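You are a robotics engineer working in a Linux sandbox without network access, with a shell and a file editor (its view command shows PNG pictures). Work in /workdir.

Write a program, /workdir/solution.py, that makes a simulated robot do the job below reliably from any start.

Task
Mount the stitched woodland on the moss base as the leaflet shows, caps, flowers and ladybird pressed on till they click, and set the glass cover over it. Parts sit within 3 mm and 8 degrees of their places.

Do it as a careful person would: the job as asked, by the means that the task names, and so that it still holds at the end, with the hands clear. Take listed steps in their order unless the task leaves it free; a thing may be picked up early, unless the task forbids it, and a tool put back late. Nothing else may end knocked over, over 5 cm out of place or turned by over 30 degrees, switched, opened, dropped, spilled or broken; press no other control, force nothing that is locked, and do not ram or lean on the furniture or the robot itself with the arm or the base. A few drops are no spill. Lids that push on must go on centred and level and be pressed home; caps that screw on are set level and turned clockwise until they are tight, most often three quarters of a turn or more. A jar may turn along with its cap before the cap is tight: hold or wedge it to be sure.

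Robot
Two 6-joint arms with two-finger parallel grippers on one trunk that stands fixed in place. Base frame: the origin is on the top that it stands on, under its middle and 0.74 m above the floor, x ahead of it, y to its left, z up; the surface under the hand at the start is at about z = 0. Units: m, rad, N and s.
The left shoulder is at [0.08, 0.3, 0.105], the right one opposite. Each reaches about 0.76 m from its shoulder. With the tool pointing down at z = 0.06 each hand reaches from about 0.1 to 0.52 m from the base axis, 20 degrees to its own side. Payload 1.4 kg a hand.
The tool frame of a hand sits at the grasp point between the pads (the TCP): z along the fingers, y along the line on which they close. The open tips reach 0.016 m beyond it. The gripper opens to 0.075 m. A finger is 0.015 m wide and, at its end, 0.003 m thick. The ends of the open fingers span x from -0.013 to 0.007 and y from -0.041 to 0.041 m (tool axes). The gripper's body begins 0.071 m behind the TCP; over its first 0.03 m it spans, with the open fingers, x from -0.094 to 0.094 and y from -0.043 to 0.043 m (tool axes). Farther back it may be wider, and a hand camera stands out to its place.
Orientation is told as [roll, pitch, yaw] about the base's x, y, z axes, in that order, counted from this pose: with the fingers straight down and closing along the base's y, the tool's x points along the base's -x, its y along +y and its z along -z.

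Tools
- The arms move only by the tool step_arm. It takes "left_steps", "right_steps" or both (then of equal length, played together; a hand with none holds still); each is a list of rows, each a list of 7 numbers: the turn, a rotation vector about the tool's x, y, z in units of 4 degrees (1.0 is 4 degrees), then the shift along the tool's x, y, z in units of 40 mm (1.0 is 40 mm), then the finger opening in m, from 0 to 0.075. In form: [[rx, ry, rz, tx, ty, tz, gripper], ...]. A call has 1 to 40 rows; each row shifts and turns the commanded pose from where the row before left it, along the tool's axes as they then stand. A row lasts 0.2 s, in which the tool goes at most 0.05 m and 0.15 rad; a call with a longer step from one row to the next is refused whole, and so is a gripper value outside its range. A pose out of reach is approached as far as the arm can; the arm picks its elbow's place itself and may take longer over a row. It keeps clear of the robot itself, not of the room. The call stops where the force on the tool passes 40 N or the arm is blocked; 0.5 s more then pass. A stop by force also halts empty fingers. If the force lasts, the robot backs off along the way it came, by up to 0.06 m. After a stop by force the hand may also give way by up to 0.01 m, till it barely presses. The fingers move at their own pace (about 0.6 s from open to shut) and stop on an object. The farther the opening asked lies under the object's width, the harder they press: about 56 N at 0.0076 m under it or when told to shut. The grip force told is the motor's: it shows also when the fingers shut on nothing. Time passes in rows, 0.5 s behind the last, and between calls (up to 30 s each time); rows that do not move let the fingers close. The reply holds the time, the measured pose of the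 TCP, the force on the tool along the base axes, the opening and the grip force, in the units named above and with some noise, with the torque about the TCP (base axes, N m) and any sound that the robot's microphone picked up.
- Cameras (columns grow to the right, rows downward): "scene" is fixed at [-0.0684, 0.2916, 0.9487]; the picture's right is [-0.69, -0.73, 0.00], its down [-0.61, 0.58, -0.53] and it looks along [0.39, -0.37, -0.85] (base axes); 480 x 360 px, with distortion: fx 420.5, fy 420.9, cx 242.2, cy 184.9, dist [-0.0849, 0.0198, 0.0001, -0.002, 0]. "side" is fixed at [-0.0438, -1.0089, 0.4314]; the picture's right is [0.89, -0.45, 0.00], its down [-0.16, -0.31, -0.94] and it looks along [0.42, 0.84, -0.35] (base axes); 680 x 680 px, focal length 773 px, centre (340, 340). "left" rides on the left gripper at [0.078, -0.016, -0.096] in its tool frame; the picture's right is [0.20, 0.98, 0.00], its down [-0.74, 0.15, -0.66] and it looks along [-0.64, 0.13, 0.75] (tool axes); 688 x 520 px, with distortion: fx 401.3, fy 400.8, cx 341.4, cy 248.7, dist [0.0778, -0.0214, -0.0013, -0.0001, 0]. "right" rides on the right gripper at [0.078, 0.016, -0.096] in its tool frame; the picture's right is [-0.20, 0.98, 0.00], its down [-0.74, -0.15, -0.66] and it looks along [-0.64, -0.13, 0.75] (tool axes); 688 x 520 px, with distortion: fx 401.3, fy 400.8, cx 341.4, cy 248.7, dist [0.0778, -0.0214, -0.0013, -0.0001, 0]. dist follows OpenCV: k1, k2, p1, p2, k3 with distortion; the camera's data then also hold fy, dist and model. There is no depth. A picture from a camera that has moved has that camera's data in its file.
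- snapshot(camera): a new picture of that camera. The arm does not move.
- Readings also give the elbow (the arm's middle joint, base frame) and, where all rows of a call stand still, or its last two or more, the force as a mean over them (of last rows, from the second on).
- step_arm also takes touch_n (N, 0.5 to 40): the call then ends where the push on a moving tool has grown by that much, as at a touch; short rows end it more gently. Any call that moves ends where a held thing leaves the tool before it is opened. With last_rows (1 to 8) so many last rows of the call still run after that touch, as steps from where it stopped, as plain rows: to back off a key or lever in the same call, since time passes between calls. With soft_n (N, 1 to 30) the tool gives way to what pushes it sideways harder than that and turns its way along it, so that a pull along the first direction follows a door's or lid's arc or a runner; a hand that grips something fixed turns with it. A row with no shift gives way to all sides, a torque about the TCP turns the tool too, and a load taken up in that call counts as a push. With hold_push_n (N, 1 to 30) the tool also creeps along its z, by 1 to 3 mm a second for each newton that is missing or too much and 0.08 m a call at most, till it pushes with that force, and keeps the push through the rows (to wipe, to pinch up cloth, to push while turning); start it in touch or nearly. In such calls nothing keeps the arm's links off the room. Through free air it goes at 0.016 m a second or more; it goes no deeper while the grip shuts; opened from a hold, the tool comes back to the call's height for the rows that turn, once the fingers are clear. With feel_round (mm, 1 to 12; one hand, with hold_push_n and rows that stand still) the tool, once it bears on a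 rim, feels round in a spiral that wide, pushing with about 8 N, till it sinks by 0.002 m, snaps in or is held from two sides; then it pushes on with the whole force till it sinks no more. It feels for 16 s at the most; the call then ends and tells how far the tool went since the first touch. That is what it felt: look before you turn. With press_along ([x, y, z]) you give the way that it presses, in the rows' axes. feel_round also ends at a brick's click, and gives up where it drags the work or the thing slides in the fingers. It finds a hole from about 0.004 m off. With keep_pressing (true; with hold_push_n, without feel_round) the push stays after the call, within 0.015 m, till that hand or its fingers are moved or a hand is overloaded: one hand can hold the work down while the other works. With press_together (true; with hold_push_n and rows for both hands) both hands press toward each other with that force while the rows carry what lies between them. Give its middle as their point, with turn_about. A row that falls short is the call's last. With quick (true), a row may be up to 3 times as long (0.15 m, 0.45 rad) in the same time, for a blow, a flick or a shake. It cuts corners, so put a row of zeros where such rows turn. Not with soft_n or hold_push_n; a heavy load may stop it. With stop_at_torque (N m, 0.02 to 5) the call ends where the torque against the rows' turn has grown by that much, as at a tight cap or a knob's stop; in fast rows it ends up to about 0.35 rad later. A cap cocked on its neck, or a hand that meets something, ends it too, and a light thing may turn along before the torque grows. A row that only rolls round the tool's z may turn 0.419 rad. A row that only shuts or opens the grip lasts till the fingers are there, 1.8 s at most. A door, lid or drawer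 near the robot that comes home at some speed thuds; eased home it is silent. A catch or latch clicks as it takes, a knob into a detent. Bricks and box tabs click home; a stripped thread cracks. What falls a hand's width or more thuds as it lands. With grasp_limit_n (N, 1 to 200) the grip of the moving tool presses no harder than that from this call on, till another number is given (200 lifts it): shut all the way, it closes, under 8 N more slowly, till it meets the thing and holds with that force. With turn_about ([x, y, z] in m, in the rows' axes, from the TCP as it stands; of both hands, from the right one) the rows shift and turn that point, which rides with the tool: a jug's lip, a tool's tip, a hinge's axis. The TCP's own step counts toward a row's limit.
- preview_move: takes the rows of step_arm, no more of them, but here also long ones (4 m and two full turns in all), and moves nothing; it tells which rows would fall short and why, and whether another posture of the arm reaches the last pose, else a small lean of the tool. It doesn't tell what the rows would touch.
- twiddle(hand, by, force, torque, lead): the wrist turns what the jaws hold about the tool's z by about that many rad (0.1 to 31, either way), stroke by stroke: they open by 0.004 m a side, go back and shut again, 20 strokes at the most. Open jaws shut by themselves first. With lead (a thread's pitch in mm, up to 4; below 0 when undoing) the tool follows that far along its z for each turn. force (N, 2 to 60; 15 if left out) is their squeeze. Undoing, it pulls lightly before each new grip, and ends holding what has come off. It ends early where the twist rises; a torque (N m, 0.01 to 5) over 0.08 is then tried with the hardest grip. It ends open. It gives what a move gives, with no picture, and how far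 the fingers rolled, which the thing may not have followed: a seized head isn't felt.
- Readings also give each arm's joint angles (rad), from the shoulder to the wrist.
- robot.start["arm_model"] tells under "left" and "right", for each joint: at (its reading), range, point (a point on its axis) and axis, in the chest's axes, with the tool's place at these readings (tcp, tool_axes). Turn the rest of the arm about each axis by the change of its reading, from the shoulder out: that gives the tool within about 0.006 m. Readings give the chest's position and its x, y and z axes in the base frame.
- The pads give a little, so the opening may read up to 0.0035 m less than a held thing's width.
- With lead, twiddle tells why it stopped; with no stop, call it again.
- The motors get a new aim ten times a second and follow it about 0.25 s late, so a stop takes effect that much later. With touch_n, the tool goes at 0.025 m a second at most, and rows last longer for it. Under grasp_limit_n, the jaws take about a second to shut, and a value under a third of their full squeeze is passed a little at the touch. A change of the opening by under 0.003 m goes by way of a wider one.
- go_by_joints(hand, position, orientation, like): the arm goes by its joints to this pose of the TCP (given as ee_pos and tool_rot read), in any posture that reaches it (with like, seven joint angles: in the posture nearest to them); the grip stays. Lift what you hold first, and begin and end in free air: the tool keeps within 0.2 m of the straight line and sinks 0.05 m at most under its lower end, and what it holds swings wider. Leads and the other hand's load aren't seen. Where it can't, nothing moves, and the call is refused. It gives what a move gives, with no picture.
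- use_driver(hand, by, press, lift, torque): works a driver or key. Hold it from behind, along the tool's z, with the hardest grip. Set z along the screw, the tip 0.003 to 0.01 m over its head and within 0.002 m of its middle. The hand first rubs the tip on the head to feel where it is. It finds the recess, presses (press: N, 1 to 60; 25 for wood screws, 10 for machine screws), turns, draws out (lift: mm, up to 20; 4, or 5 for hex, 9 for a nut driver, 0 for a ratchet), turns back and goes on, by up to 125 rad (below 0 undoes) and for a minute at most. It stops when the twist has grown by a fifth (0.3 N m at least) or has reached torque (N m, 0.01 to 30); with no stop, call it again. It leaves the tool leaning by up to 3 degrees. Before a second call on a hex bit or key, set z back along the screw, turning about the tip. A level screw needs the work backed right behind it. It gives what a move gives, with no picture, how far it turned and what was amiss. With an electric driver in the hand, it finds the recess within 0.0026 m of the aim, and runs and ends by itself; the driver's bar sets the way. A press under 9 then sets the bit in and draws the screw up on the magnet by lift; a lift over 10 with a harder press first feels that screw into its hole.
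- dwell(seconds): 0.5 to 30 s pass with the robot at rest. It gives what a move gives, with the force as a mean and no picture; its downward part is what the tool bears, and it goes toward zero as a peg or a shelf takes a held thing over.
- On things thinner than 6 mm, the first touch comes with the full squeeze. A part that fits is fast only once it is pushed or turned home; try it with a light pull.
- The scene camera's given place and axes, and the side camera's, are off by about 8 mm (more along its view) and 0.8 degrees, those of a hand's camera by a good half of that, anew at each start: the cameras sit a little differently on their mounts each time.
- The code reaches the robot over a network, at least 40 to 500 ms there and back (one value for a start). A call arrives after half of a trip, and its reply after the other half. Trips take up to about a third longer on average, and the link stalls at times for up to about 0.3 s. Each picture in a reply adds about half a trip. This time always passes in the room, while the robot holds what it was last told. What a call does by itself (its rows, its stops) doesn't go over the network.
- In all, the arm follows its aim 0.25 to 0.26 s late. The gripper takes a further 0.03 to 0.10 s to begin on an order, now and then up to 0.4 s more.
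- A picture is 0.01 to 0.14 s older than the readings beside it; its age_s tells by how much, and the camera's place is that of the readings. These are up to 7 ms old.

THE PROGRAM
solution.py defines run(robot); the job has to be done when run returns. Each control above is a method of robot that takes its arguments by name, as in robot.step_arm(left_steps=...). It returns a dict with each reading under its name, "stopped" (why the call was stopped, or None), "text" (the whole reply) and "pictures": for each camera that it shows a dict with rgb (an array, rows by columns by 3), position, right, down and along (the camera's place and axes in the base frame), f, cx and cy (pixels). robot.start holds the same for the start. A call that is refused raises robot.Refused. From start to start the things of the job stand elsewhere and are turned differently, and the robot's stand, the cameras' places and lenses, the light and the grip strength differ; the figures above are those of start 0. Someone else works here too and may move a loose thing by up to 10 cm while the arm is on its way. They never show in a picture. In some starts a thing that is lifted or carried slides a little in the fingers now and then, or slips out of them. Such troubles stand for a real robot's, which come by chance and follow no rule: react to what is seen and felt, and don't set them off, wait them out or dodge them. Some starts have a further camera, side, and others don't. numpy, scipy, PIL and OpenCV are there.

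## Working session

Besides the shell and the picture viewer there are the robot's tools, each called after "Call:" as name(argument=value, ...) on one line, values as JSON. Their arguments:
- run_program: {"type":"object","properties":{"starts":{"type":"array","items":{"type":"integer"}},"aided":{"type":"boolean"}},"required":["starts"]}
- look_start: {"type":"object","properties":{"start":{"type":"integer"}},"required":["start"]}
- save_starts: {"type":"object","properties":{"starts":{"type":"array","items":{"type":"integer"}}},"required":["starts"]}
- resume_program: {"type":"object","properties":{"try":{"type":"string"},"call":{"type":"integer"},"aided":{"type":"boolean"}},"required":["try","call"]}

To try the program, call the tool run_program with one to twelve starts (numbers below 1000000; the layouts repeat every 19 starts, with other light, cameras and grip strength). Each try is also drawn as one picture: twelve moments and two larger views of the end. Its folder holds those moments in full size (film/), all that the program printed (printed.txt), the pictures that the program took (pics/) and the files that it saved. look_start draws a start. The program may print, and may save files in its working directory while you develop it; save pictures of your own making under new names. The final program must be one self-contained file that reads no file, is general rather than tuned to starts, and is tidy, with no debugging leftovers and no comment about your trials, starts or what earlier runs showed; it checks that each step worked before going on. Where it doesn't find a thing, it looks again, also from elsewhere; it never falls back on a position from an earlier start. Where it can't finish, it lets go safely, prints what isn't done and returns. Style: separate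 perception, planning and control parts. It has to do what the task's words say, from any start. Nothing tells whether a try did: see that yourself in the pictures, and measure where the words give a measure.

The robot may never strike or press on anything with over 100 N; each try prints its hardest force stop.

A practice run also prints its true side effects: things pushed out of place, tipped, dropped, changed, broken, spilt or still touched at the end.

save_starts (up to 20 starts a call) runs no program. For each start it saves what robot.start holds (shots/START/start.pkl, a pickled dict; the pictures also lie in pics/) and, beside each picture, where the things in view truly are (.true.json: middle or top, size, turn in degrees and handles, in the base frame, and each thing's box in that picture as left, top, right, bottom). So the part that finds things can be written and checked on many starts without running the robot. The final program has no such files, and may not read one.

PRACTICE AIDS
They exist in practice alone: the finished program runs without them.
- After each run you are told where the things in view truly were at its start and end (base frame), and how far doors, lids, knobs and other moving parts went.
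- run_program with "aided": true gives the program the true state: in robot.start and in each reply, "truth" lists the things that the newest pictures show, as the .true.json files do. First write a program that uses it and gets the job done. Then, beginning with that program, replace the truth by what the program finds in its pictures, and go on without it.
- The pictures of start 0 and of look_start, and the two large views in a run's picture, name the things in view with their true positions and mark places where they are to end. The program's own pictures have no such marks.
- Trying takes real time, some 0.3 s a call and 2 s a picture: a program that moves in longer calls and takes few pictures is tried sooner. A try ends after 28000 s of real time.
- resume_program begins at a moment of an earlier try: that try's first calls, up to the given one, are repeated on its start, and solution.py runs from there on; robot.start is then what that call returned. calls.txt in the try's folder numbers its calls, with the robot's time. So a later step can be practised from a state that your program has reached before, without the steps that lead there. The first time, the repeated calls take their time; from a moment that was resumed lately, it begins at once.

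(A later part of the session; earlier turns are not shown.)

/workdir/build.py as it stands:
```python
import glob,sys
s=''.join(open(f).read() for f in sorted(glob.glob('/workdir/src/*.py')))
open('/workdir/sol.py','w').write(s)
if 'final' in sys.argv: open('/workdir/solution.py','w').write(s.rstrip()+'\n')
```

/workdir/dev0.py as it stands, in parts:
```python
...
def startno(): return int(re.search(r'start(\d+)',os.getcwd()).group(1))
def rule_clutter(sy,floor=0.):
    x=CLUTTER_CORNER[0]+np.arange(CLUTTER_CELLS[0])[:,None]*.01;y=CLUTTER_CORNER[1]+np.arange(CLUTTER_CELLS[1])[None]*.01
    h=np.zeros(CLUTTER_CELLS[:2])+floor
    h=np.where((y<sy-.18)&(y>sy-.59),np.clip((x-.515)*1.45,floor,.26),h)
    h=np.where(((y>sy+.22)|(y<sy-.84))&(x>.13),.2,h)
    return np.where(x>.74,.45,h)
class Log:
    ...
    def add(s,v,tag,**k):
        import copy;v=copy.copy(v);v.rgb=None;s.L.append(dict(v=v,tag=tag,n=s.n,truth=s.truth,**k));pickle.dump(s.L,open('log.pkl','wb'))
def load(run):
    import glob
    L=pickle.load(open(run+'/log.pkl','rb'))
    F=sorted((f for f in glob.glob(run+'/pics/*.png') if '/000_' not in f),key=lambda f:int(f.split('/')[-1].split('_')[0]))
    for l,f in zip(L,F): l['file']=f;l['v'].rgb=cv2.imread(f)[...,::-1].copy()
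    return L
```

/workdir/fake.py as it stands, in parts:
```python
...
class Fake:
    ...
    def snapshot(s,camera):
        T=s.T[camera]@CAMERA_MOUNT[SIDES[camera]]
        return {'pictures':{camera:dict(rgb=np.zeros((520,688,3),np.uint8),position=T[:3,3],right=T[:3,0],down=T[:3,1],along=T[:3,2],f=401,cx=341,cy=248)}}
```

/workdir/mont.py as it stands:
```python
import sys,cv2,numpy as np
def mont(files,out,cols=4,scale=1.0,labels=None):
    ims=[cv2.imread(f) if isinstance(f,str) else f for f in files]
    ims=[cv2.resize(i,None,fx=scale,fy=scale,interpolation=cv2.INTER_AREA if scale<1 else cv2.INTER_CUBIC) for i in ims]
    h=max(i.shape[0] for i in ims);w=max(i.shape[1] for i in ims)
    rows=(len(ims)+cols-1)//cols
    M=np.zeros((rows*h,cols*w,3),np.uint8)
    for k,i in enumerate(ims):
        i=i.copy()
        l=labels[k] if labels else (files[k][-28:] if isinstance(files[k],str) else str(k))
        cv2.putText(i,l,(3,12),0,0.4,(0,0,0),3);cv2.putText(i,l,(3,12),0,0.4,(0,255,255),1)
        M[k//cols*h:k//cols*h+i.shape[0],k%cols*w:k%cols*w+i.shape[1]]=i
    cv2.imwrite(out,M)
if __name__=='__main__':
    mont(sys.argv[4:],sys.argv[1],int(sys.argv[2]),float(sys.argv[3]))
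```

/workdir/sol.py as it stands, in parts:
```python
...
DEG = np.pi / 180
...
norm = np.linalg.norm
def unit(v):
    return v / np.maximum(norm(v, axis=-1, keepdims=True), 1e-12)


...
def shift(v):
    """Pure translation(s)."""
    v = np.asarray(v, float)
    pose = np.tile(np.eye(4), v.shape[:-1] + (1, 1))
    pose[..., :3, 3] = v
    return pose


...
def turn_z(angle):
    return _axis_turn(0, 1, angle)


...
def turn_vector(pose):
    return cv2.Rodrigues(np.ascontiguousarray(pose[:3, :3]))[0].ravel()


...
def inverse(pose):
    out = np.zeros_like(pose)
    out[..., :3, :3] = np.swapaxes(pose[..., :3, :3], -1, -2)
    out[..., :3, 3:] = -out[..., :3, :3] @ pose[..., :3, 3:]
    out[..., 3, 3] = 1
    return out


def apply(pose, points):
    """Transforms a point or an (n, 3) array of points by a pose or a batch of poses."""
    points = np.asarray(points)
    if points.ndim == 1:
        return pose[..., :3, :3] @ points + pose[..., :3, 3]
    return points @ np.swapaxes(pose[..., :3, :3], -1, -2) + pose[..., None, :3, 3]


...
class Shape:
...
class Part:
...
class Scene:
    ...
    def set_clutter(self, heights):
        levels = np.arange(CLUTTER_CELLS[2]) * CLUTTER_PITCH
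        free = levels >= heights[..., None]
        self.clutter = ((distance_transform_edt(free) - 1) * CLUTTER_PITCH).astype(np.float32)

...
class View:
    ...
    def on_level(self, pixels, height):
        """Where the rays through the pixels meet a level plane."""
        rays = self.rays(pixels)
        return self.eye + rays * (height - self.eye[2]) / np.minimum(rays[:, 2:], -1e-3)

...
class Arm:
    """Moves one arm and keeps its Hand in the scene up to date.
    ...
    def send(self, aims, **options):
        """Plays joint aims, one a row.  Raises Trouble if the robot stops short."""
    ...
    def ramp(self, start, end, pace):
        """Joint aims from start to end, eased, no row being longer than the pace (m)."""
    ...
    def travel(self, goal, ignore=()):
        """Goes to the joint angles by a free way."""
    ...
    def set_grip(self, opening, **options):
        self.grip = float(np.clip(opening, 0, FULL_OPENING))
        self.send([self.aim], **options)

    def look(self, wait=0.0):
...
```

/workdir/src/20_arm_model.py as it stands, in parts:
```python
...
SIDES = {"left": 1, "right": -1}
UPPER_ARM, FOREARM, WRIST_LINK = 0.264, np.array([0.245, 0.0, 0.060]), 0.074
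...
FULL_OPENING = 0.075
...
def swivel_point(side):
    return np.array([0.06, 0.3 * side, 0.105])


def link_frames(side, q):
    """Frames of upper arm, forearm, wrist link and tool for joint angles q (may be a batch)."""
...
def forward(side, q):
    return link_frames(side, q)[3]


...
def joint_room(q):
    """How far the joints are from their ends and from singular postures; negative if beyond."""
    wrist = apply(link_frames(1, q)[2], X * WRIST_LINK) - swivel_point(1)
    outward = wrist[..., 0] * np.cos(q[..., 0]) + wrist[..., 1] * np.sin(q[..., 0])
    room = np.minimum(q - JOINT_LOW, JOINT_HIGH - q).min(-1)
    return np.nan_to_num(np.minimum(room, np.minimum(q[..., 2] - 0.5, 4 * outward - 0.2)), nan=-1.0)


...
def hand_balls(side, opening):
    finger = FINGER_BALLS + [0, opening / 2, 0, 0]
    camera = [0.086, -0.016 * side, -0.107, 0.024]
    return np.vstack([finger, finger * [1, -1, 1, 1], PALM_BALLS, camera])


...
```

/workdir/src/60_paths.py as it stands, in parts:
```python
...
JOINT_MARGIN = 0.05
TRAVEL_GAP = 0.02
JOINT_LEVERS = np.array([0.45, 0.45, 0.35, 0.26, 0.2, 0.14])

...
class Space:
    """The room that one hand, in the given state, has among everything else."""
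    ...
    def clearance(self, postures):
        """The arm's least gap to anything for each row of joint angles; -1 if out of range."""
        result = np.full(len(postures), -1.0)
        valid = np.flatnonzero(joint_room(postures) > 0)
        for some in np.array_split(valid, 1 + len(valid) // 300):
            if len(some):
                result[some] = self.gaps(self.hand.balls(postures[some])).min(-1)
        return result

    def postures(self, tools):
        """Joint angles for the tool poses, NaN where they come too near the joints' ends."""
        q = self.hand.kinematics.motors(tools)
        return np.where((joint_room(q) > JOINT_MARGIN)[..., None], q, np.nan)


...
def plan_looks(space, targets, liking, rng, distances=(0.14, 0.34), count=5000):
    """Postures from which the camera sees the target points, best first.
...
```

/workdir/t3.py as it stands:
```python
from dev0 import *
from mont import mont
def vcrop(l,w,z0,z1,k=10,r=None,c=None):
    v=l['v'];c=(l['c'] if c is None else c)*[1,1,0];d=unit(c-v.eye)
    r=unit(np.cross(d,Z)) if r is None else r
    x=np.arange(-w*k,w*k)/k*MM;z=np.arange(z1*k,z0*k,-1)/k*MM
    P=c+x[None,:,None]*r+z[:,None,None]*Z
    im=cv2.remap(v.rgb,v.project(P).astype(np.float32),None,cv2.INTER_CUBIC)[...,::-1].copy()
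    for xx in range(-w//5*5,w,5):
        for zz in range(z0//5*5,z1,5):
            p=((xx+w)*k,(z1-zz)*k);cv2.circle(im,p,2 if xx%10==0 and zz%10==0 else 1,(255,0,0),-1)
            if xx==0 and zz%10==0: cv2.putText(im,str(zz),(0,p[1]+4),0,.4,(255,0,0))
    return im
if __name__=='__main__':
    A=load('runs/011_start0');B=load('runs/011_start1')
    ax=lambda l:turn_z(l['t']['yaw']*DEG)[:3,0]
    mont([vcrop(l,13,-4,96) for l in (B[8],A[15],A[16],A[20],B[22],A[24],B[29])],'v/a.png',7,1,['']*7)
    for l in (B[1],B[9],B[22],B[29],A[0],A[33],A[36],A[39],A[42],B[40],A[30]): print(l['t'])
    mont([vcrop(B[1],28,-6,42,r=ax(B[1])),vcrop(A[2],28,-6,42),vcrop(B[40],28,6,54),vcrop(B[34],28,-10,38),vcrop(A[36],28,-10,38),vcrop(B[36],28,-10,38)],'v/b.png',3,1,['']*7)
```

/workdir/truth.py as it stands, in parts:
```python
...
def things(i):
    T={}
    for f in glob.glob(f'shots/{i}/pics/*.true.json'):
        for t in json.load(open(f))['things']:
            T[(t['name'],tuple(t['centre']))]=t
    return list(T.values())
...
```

View /workdir/v/a.png

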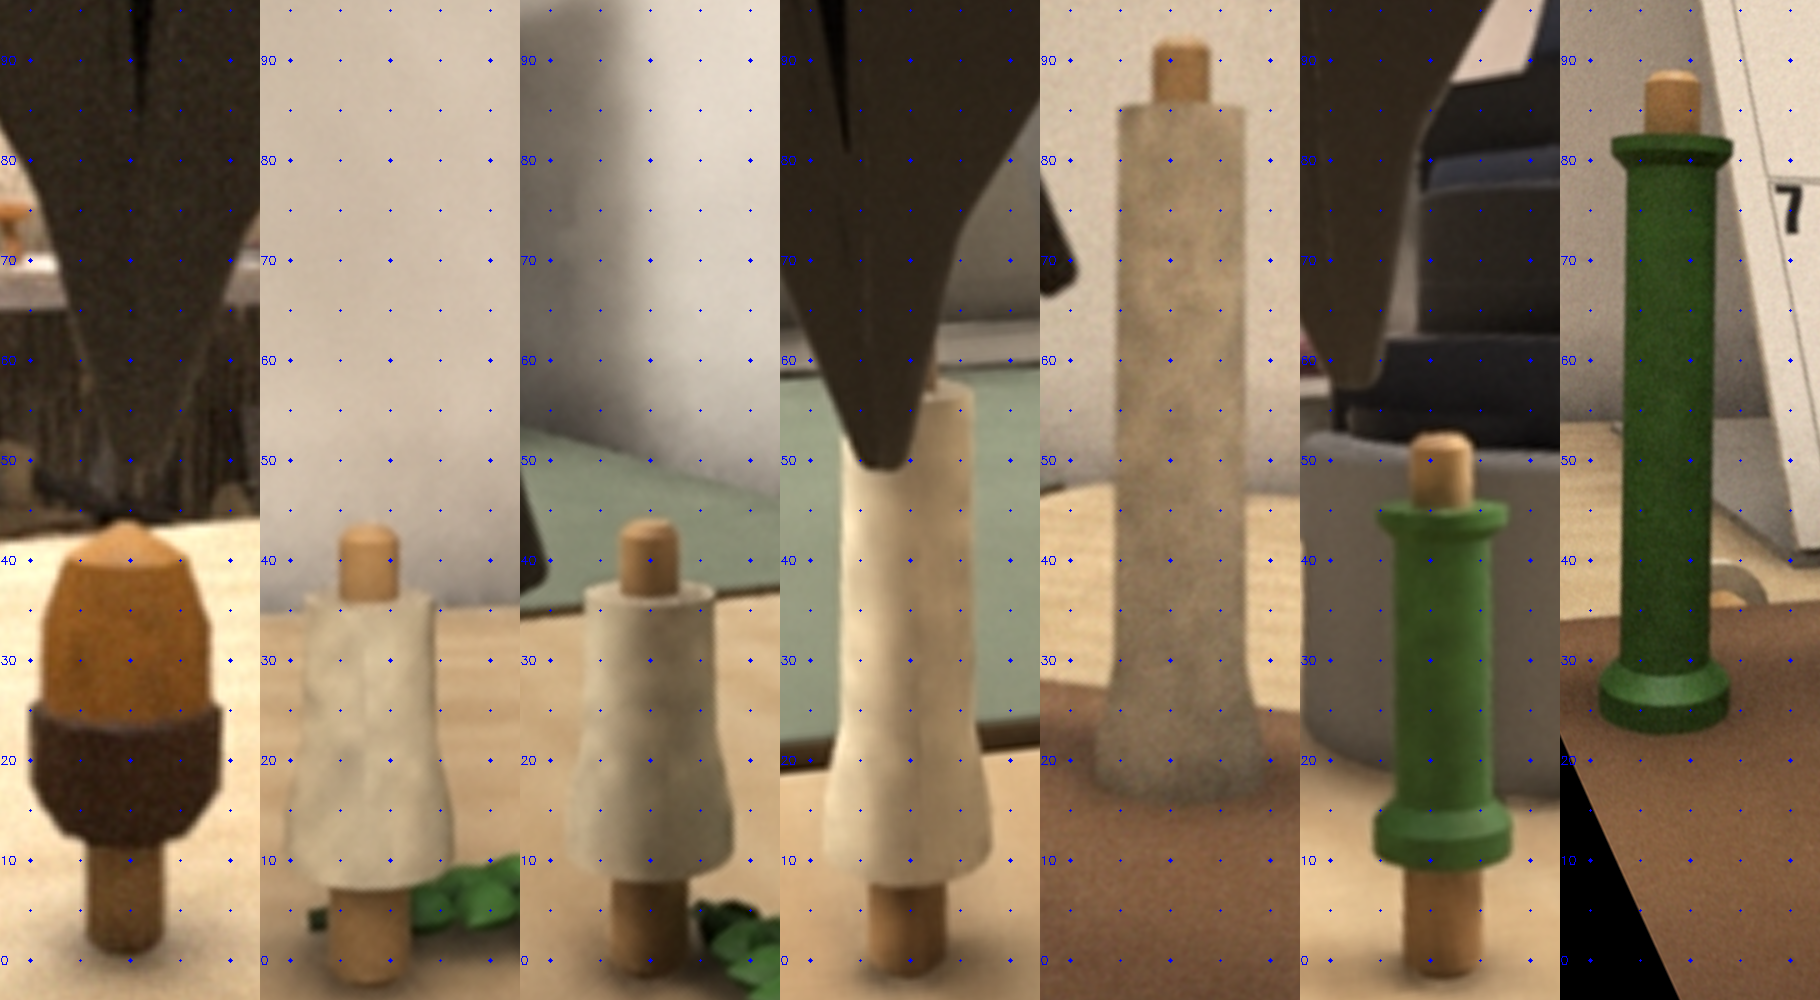

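View /workdir/v/b.png

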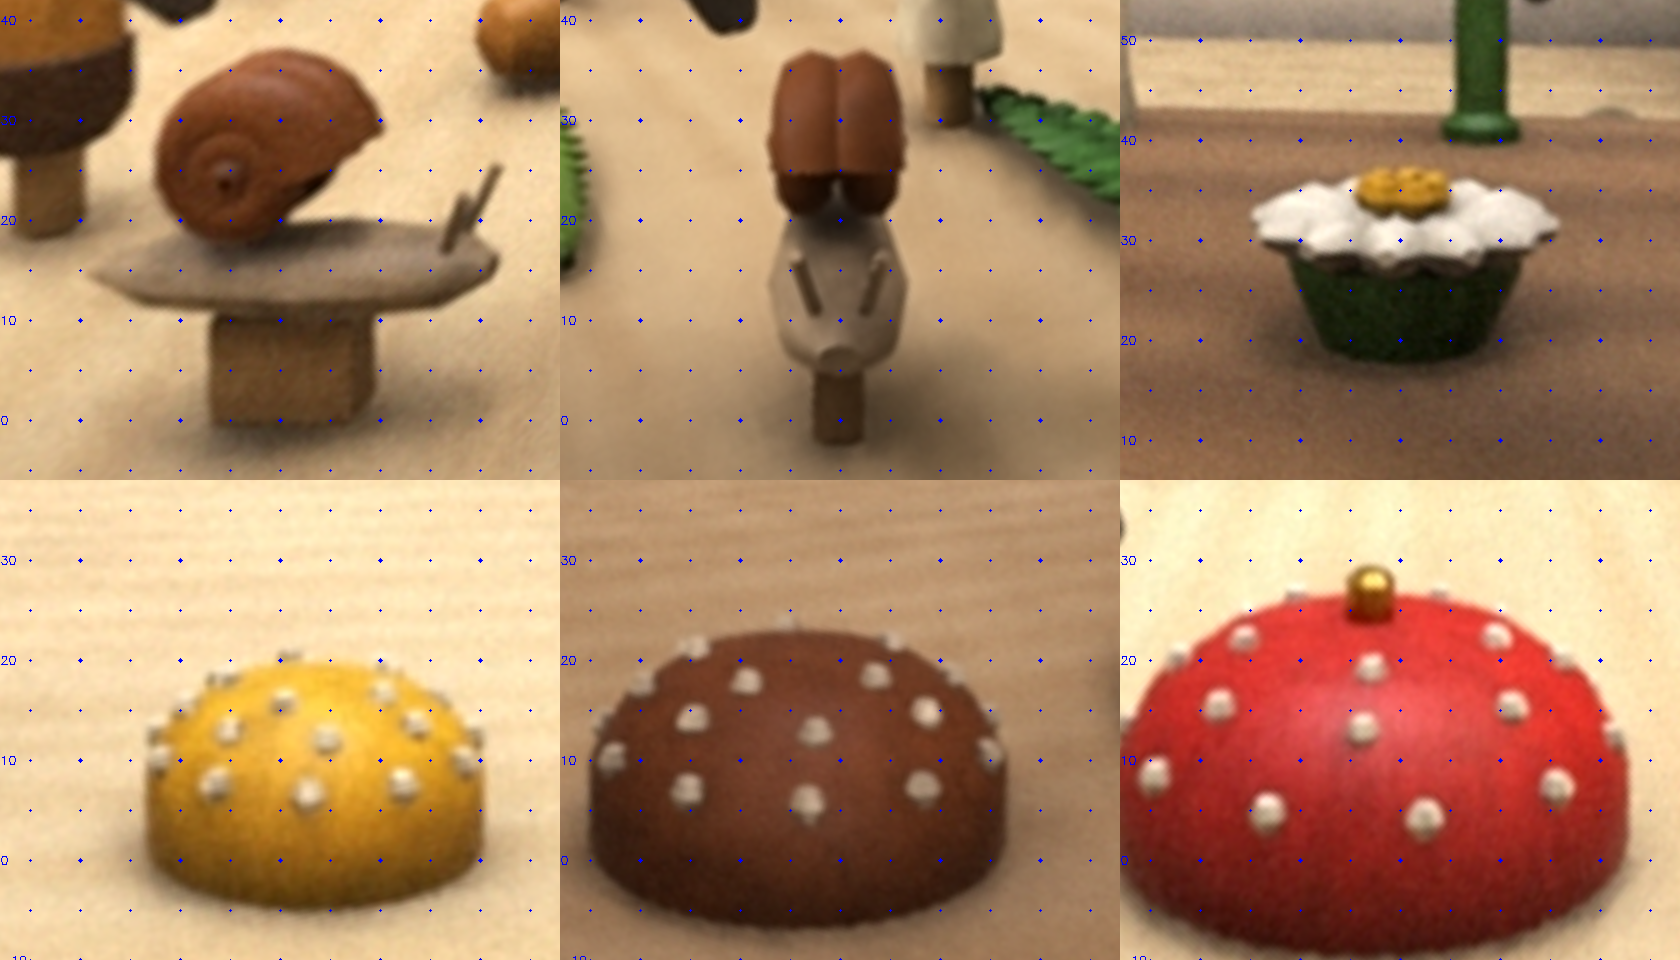

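```bash
cd /workdir && cat > t4.py <<'E'
from t3 import *
A=load('runs/011_start0');B=load('runs/011_start1')
ax=lambda l,k=0:turn_z(l['t']['yaw']*DEG)[:3,k]
mont([vcrop(B[9],22,-4,102,9,r=ax(B[9])),vcrop(B[10],22,-4,102,9,r=ax(B[9])),vcrop(B[11],22,-4,102,9)],'v/a.png',7,1,['']*7)
mont([A[31]['file'],A[39]['file'],B[30]['file'],B[32]['file']],'v/b.png',2,1.2)
E
python3 t4.py; ls runs/005_start4/pics | head -80 | tr '\n' ' '; python3 mont.py v/c.png 8 .3 runs/005_start4/pics/*.png
```

```text
000_left.json 000_left.png 000_right.json 000_right.png 000_scene.json 000_scene.png 000_side.json 000_side.png 011_right.json 011_right.png 018_right.json 018_right.png 024_right.json 024_right.png 030_right.json 030_right.png 037_right.json 037_right.png 043_left.json 043_left.png 047_left.json 047_left.png 052_left.json 052_left.png 055_left.json 055_left.png 059_left.json 059_left.png 063_left.json 063_left.png 066_left.json 066_left.png 071_left.json 071_left.png 075_left.json 075_left.png 079_left.json 079_left.png 082_left.json 082_left.png 086_left.json 086_left.png 090_left.json 090_left.png 094_left.json 094_left.png 098_left.json 098_left.png 102_left.json 102_left.png 105_left.json 105_left.png 109_left.json 109_left.png 112_left.json 112_left.png 116_left.json 116_left.png 119_left.json 119_left.png 124_left.json 124_left.png 128_left.json 128_left.png 131_left.json 131_left.png 135_left.json 135_left.png 139_right.json 139_right.png 143_right.json 143_right.png 147_right.json 147_right.png 151_right.json 151_right.png 156_right.json 156_right.png 160_right.json 160_right.png 
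```

View /workdir/v/a.png

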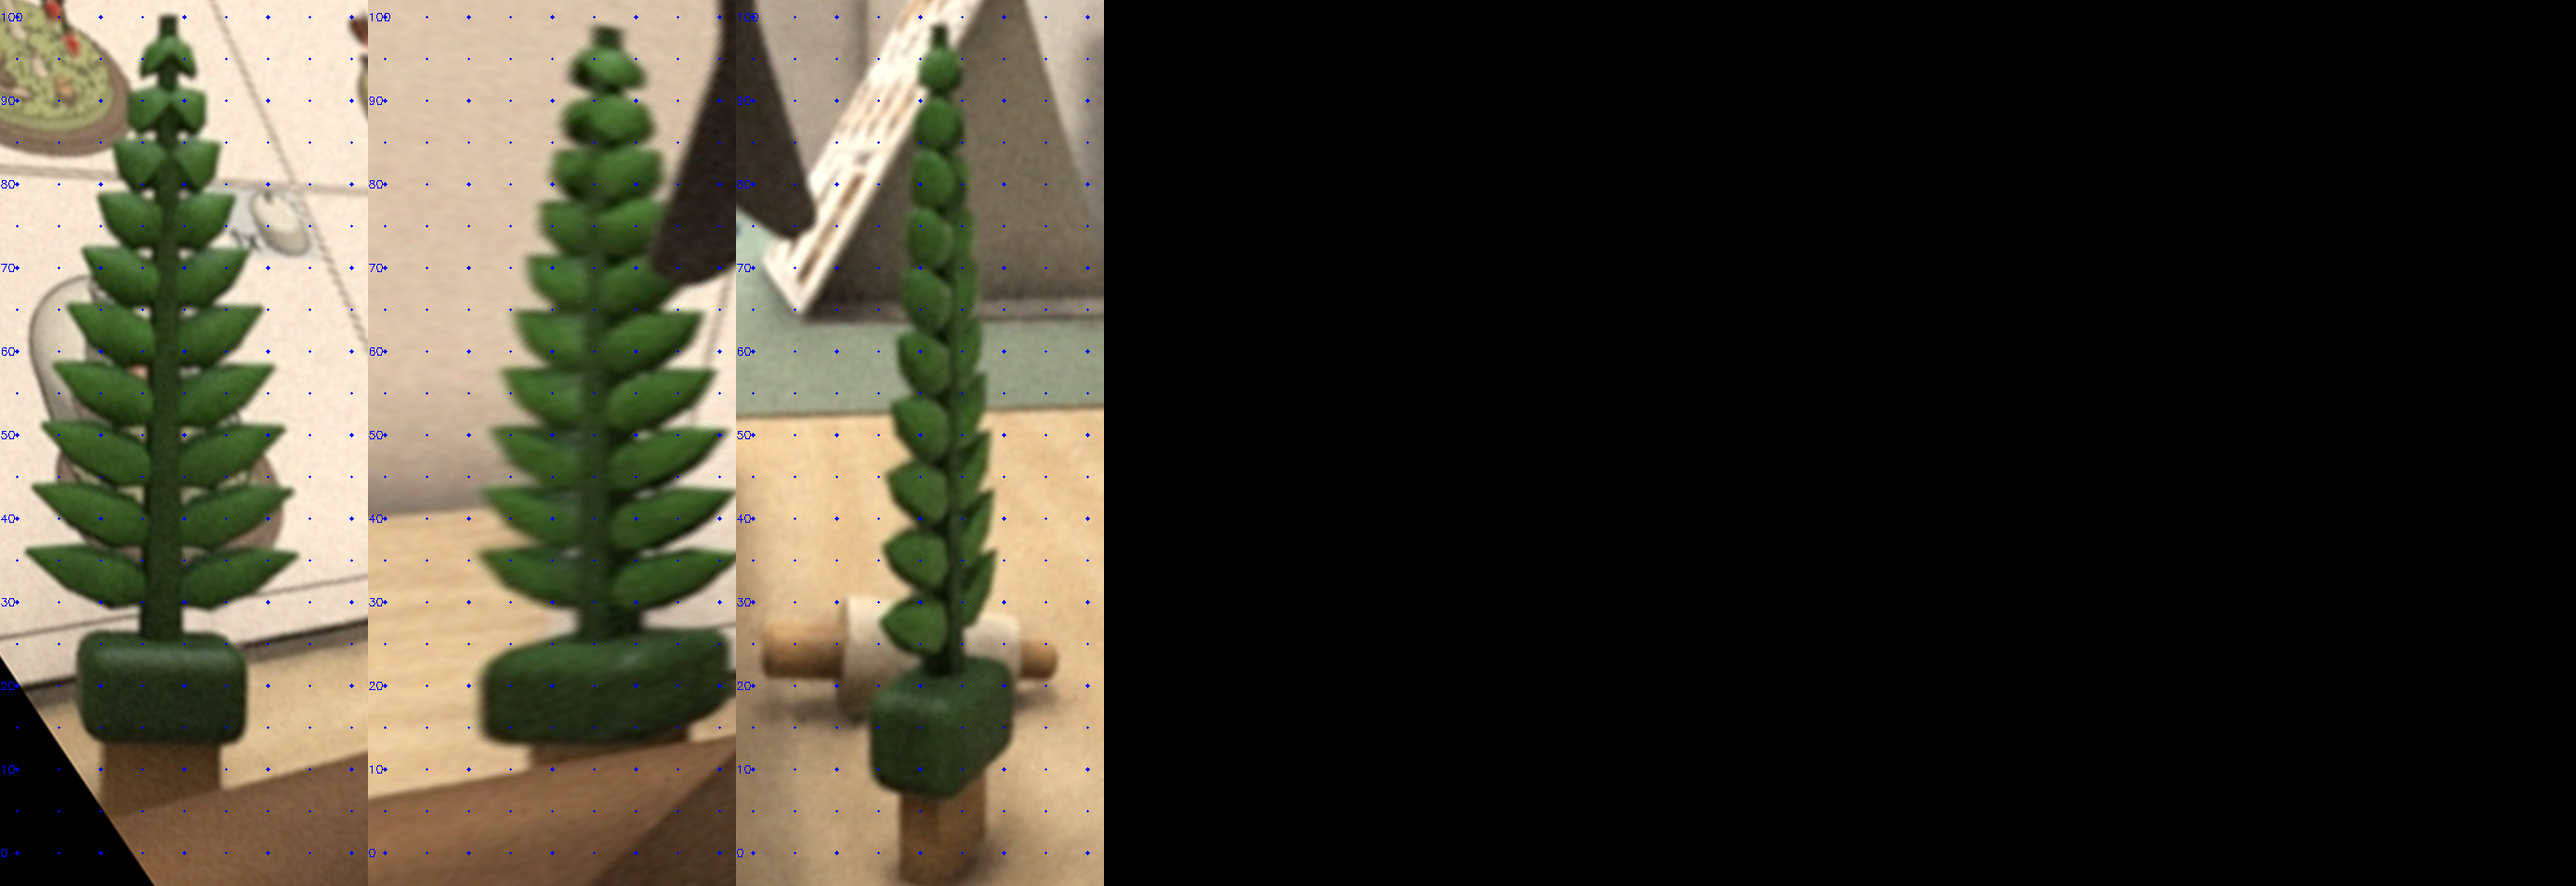

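View /workdir/v/b.png

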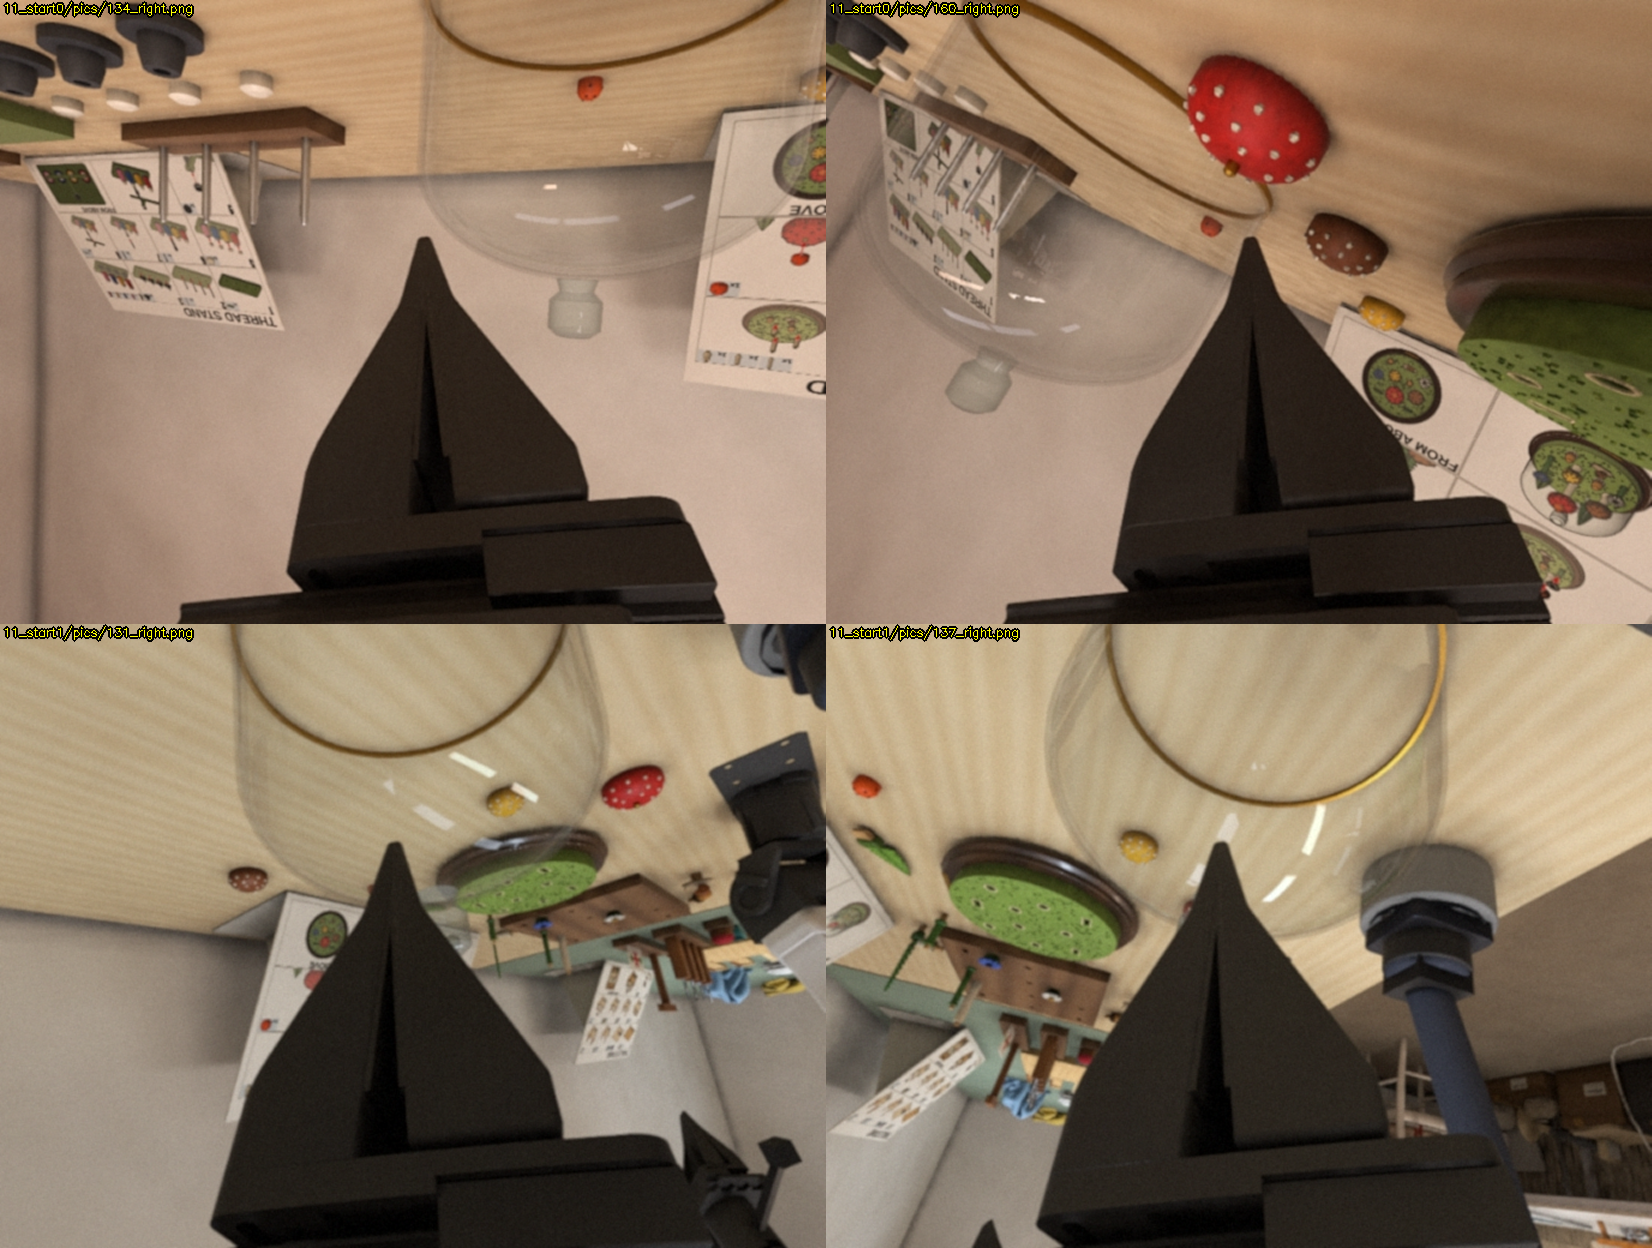

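View /workdir/v/c.png

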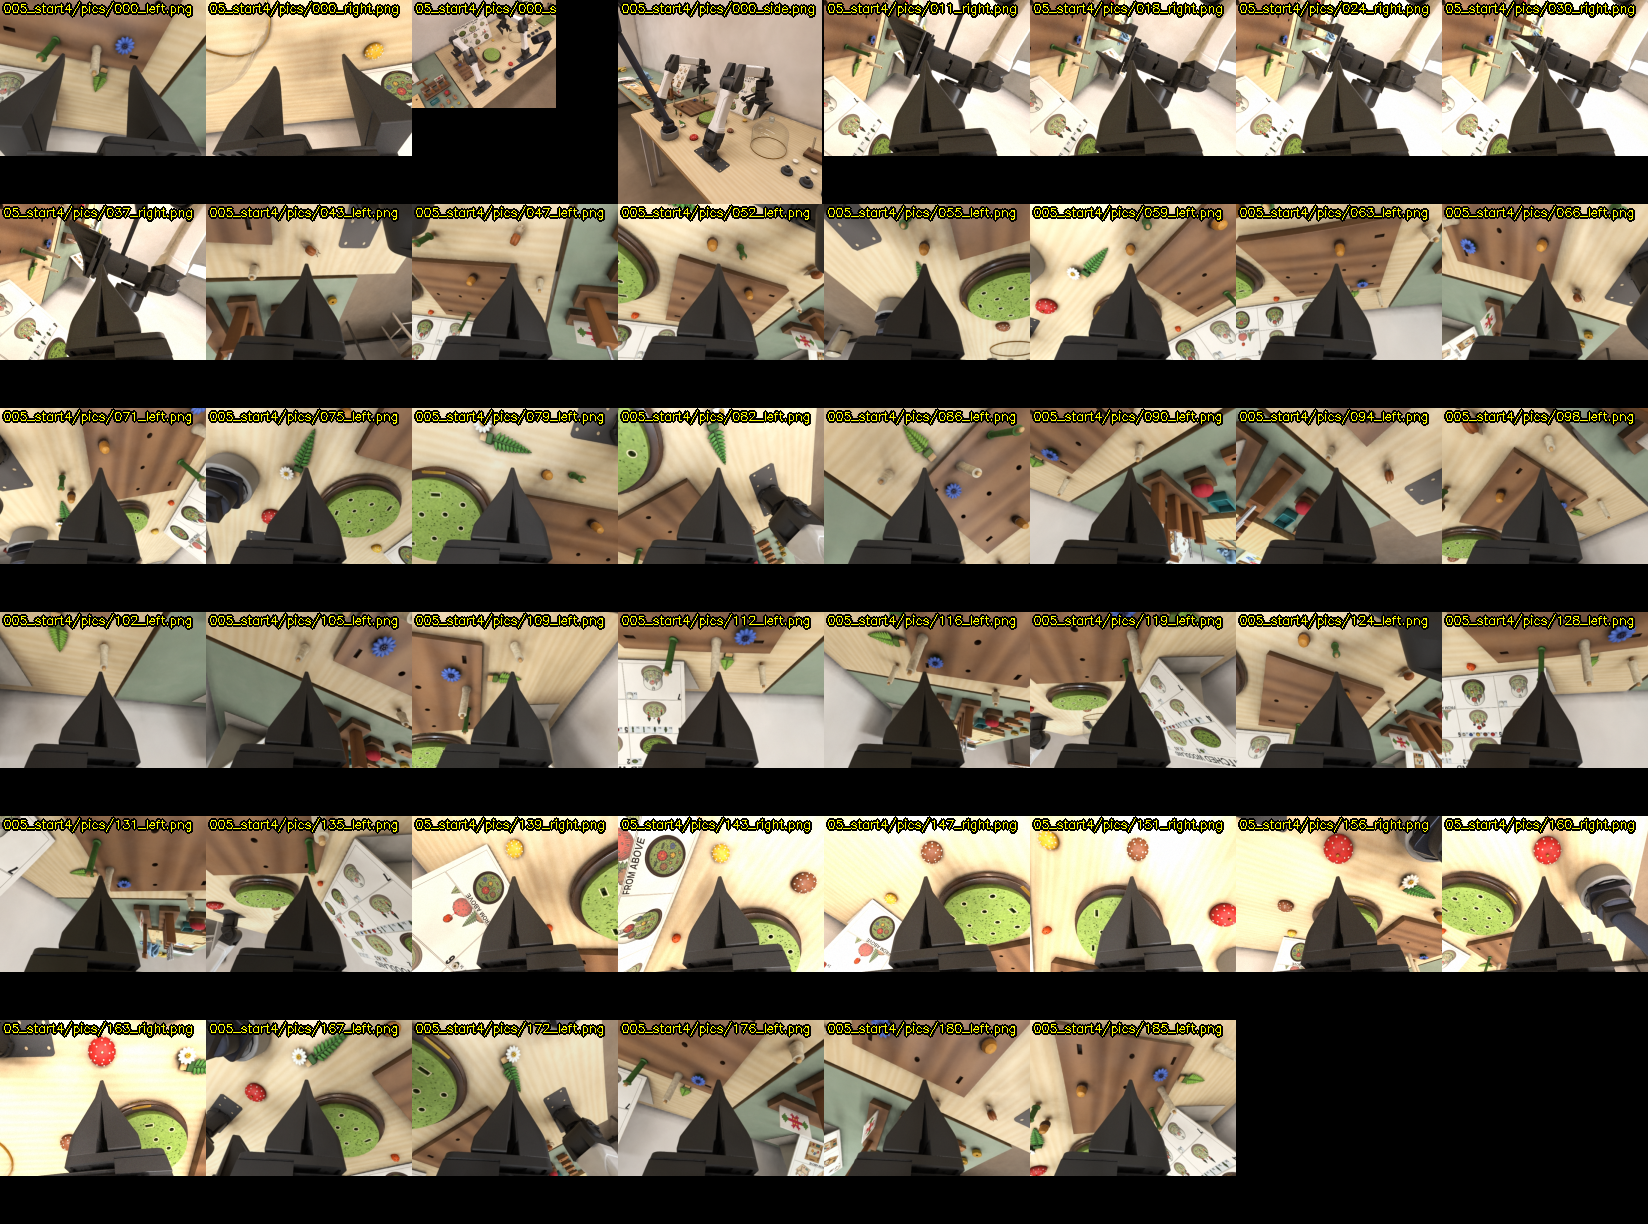

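```bash
cd /workdir && python3 - <<'E'
import re
s=open('src/20_arm_model.py').read()
s+='''def self_gap(side, q):
    """The gap between a hand and its own upper arm and foot."""
    upper, _, _, tool = link_frames(side, q)
    balls = hand_balls(side, FULL_OPENING / 2)
    x, y, z = np.moveaxis(apply(inverse(upper) @ tool, balls[:, :3]), -1, 0)
    to_arm = np.sqrt(x ** 2 + y ** 2 + (z - np.clip(z, 0, UPPER_ARM)) ** 2) - 0.04
    x, y, z = np.moveaxis(apply(tool, balls[:, :3]) - swivel_point(side), -1, 0)
    to_foot = np.sqrt(x ** 2 + y ** 2 + np.maximum(z, 0) ** 2) - 0.05
    return (np.minimum(to_arm, to_foot) - balls[:, 3]).min(-1)


'''
open('src/20_arm_model.py','w').write(s)
s=open('src/60_paths.py').read()
s=s.replace('''            if len(some):
''','''            some = some[self_gap(self.hand.side, postures[some]) > SELF_GAP]
            if len(some):
''').replace('TRAVEL_GAP = 0.02\n','TRAVEL_GAP, SELF_GAP = 0.02, 0.035\n')
open('src/60_paths.py','w').write(s)
E
python3 build.py; cat > solution.py <<'E'
import sys;sys.path.insert(0,'/workdir')
from dev0 import *
def run(robot):
    robot=Log(robot);n=startno();CC=pickle.load(open('/workdir/CC.pkl','rb'));C=CC['runs/006_start%d'%n]
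    rng=np.random.default_rng(n);S=Scene();S.base=C.base
    for h in SIDES: S.hands[h].kinematics=C.arms[h]
    A={h:Arm(robot,S,h,rng) for h in SIDES}
    b=C.truth;W=C.base@inverse(shift([*b['centre'][:2],.034])@turn_z((b['yaw']-.4)*DEG))
    os.chdir('/workdir');import truth;T=truth.things(n)
    if n==0: lb=load('runs/011_start0')[31]['v'].on_level([[492,73]],.007)[0]
    os.chdir(HERE)
    sy=[t for t in T if t['name']=='tall toadstool stalk'][0]['centre'][1]
    S.set_clutter(rule_clutter(sy,.02));S.holder=shift([.325,sy-.005,0]);S.holder_size=np.array([.23,.29])
    for t in T:
        if t['name']=='moss base': continue
        c=apply(W,np.array(t['centre']));z0,z1=t['foot_top_z'];r=max(t['size'][:2])/2
        B=np.array([[0,0,z,r] for z in np.linspace(z0,max(z0,z1-r*.6),5)])
        if r>.05: B=np.array([[0,0,z,.1] for z in (0,.03,.075)]+[[0,0,.17,.025]]+[[.05*np.cos(a),.05*np.sin(a),.11,.045] for a in np.arange(8)*np.pi/4])
        p=Part(t['name'],Shape(B),shift([c[0],c[1],0]));p.c=c;p.t=t;S.parts.append(p)
    rest=lambda s:np.array([.7*s,-.3,1.35,1.3,0,0])
    for a in A.values():
        a.send(a.ramp(a.aim,a.aim-[0,.45,.1,0,0,0],.03));a.set_grip(0);a.travel(rest(a.side))
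    if n==1:
        a=A['left'];R=[]
        while len(R)<300:
            q=rng.uniform([-2.5,-1,1.6,-.3,-1.45,-2],[2.5,1,3.0,1.5,1.45,2])
            if joint_room(q)<.03 or not(-.02<self_gap(1,q)<.07 or len(R)%4==0): continue
            Q=np.linspace(a.aim,q,41);tools=forward(1,Q)
            rows=[[*map(float, turn_vector(step) / (4 * DEG)), *map(float, step[:3, 3] / 0.04),0.] for step in inverse(tools[:-1]) @ tools[1:]]
            try: r=robot.preview_move(left_steps=rows)
            except Exception as e: r={'text':str(e)}
            R.append((Q,r['text']))
        pickle.dump(R,open('prev.pkl','wb'));return
    cover=[p for p in S.parts if p.name=='glass cover'][0]
    def upd():
        robot.snapshot(camera='scene')
        for t in robot.truth:
            if t['name']=='glass cover': cover.c=apply(W,np.array(t['centre']));cover.pose=shift(cover.c*[1,1,0])
    def looks(name,c,els,dist):
        a=A['left' if c[1]>0 else 'right'];done=[]
        for e in els:
            upd();sp=Space(S,a.hand)
            def lik(v): return -2*abs(unit(v)[:,2]-e)-8*norm(v,axis=1)-sum(.8*np.maximum(unit(v)@d,0)**3 for d in done)
            for q in itertools.islice(plan_looks(sp,c[None],lik,rng,dist,12000),3):
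                try: a.travel(q)
                except Trouble as e: print(name,e);continue
                v=a.look(.5);done.append(unit(v.eye-c));rgb=v.rgb;robot.add(v,name,c=c,err=a.hand.q-q,rgb=rgb);break
        a.travel(rest(a.side))
    upd()
    if n==0: looks('ladybird',lb,(0,0,0,0,.6,1,1),(.09,.22))
    else:
        looks('flower',[p for p in S.parts if p.name=='flower head' and p.t['tilt']>90][0].c,(0,.6,1),(.09,.22))
        looks('base',S.base[:3,3]+Z*.01,(0,0,0),(.2,.35))
    looks('knob',cover.c+Z*.11,(0,0,.7),(.12,.3))
HERE=os.getcwd()
E
```

```text
(no output)
```

Call:
run_program(starts=[0,1,5], aided=true)

```text
start 0: the program ran to its end; ended at 80 s after 52 calls; force stops 0; side effects: none; picture: runs/012_start0/film.png
truly, at the start (base frame, m): moss base middle [0.316, -0.13, 0.017], turned -90.0 degrees; stitched snail middle [0.514, 0.139, 0.018], turned -112.0 degrees; stitched acorn middle [0.113, -0.031, 0.021], turned 73.0 degrees; stitched acorn middle [0.478, -0.073, 0.021], turned 152.0 degrees; tall fern middle [0.578, 0.173, 0.005], turned -175.0 degrees; short fern middle [0.492, 0.222, 0.005], turned 6.0 degrees; short toadstool stalk middle [0.565, 0.217, 0.023], turned 133.0 degrees; medium toadstool stalk middle [0.525, 0.321, 0.033], turned 141.0 degrees; tall toadstool stalk middle [0.421, 0.19, 0.05], turned -90.0 degrees; short flower stem middle [0.088, 0.065, 0.027], turned -18.0 degrees; tall flower stem middle [0.421, 0.12, 0.046], turned -90.0 degrees; glass cover middle [0.243, -0.502, 0.091], turned 56.0 degrees; toadstool cap middle [0.459, -0.292, 0.009], turned 30.0 degrees; toadstool cap middle [0.321, -0.287, 0.01], turned -137.0 degrees; toadstool cap middle [0.223, -0.298,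 0.014], turned -45.0 degrees; flower head middle [0.464, -0.025, 0.009], turned 169.0 degrees
truly, at the end (base frame, m): moss base middle [0.316, -0.13, 0.017], turned -90.0 degrees; stitched snail middle [0.514, 0.139, 0.018], turned -112.0 degrees; stitched acorn middle [0.113, -0.031, 0.021], turned 73.0 degrees; stitched acorn middle [0.478, -0.073, 0.021], turned 152.0 degrees; tall fern middle [0.578, 0.173, 0.005], turned -175.0 degrees; short fern middle [0.492, 0.222, 0.005], turned 6.0 degrees; short toadstool stalk middle [0.565, 0.217, 0.023], turned 133.0 degrees; medium toadstool stalk middle [0.525, 0.321, 0.033], turned 141.0 degrees; tall toadstool stalk middle [0.421, 0.19, 0.05], turned -90.0 degrees; short flower stem middle [0.088, 0.065, 0.027], turned -18.0 degrees; tall flower stem middle [0.421, 0.12, 0.046], turned -90.0 degrees; glass cover middle [0.243, -0.502, 0.091], turned 56.0 degrees; toadstool cap middle [0.459, -0.292, 0.009], turned 30.0 degrees; toadstool cap middle [0.321, -0.287, 0.01], turned -137.0 degrees; toadstool cap middle [0.223, -0.298, 0.014], turned -45.0 degrees; flower head middle [0.464, -0.025, 0.009], turned 169.0 degrees

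start 1: the program ran to its end; ended at 151 s after 307 calls; force stops 0; side effects: none; picture: runs/012_start1/film.png
truly, at the start (base frame, m): moss base middle [0.313, 0.246, 0.017], turned 90.0 degrees; stitched snail middle [0.17, 0.505, 0.018], turned -15.0 degrees; stitched acorn middle [0.19, 0.614, 0.01], turned -55.0 degrees; stitched acorn middle [0.128, 0.561, 0.021], turned 148.0 degrees; tall fern middle [0.48, 0.442, 0.05], turned -123.0 degrees; short fern middle [0.475, 0.25, 0.005], turned -162.0 degrees; short toadstool stalk middle [0.484, 0.497, 0.008], turned 89.0 degrees; medium toadstool stalk middle [0.105, 0.687, 0.033], turned 99.0 degrees; tall toadstool stalk middle [0.421, 0.59, 0.05], turned -90.0 degrees; short flower stem middle [0.442, 0.378, 0.027], turned -77.0 degrees; tall flower stem middle [0.421, 0.52, 0.046], turned -90.0 degrees; glass cover middle [0.187, -0.105, 0.091], turned -106.0 degrees; toadstool cap middle [0.232, 0.081, 0.009], turned 109.0 degrees; toadstool cap middle [0.509, -0.016, 0.01], turned -108.0 degrees; toadstool cap middle [0.146, 0.159, 0.014], turned -25.0 degrees; flower head middle [0.297, 0.52, 0.027], turned 150.0 degrees
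truly, at the end (base frame, m): moss base middle [0.313, 0.246, 0.017], turned 90.0 degrees; stitched snail middle [0.17, 0.505, 0.018], turned -15.0 degrees; stitched acorn middle [0.19, 0.614, 0.01], turned -55.0 degrees; stitched acorn middle [0.128, 0.561, 0.021], turned 148.0 degrees; tall fern middle [0.48, 0.442, 0.05], turned -123.0 degrees; short fern middle [0.475, 0.25, 0.005], turned -162.0 degrees; short toadstool stalk middle [0.484, 0.497, 0.008], turned 89.0 degrees; medium toadstool stalk middle [0.105, 0.687, 0.033], turned 99.0 degrees; tall toadstool stalk middle [0.421, 0.59, 0.05], turned -90.0 degrees; short flower stem middle [0.442, 0.378, 0.027], turned -77.0 degrees; tall flower stem middle [0.421, 0.52, 0.046], turned -90.0 degrees; glass cover middle [0.187, -0.105, 0.091], turned -106.0 degrees; toadstool cap middle [0.232, 0.081, 0.009], turned 109.0 degrees; toadstool cap middle [0.509, -0.016, 0.01], turned -108.0 degrees; toadstool cap middle [0.146, 0.159, 0.014], turned -25.0 degrees; flower head middle [0.297, 0.52, 0.027], turned 150.0 degrees

start 5: the program ran to its end; ended at 99 s after 48 calls; force stops 0; side effects: none; picture: runs/012_start5/film.png
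truly, at the start (base frame, m): moss base middle [0.324, 0.015, 0.017], turned -93.0 degrees; stitched snail middle [0.182, 0.245, 0.018], turned 45.0 degrees; stitched acorn middle [0.537, 0.363, 0.021], turned 23.0 degrees; stitched acorn middle [0.12, 0.064, 0.021], turned -57.0 degrees; tall fern middle [0.497, 0.261, 0.005], turned 57.0 degrees; short fern middle [0.182, 0.455, 0.005], turned -19.0 degrees; short toadstool stalk middle [0.519, 0.428, 0.023], turned 4.0 degrees; medium toadstool stalk middle [0.402, 0.471, 0.033], turned 92.0 degrees; tall toadstool stalk middle [0.421, 0.34, 0.05], turned -90.0 degrees; short flower stem middle [0.579, 0.335, 0.027], turned -49.0 degrees; tall flower stem middle [0.421, 0.27, 0.046], turned -90.0 degrees; glass cover middle [0.389, -0.324, 0.091], turned 92.0 degrees; toadstool cap middle [0.104, -0.002, 0.01], turned 174.0 degrees; toadstool cap middle [0.163, -0.164, 0.014], turned 23.0 degrees; flower head middle [0.224, 0.518, 0.009], turned -17.0 degrees; flower head middle [0.188, 0.175, 0.009], turned -56.0 degrees
truly, at the end (base frame, m): moss base middle [0.324, 0.015, 0.017], turned -93.0 degrees; stitched snail middle [0.182, 0.245, 0.018], turned 45.0 degrees; stitched acorn middle [0.537, 0.363, 0.021], turned 23.0 degrees; stitched acorn middle [0.12, 0.064, 0.021], turned -57.0 degrees; tall fern middle [0.497, 0.261, 0.005], turned 57.0 degrees; short fern middle [0.182, 0.455, 0.005], turned -19.0 degrees; short toadstool stalk middle [0.519, 0.428, 0.023], turned 4.0 degrees; medium toadstool stalk middle [0.402, 0.471, 0.033], turned 92.0 degrees; tall toadstool stalk middle [0.421, 0.34, 0.05], turned -90.0 degrees; short flower stem middle [0.579, 0.335, 0.027], turned -49.0 degrees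; tall flower stem middle [0.421, 0.27, 0.046], turned -90.0 degrees; glass cover middle [0.389, -0.324, 0.091], turned 92.0 degrees; toadstool cap middle [0.294, -0.18, 0.009], turned -123.0 degrees; toadstool cap middle [0.104, -0.002, 0.01], turned 174.0 degrees; toadstool cap middle [0.163, -0.164, 0.014], turned 23.0 degrees; flower head middle [0.224, 0.518, 0.009], turned -17.0 degrees
```

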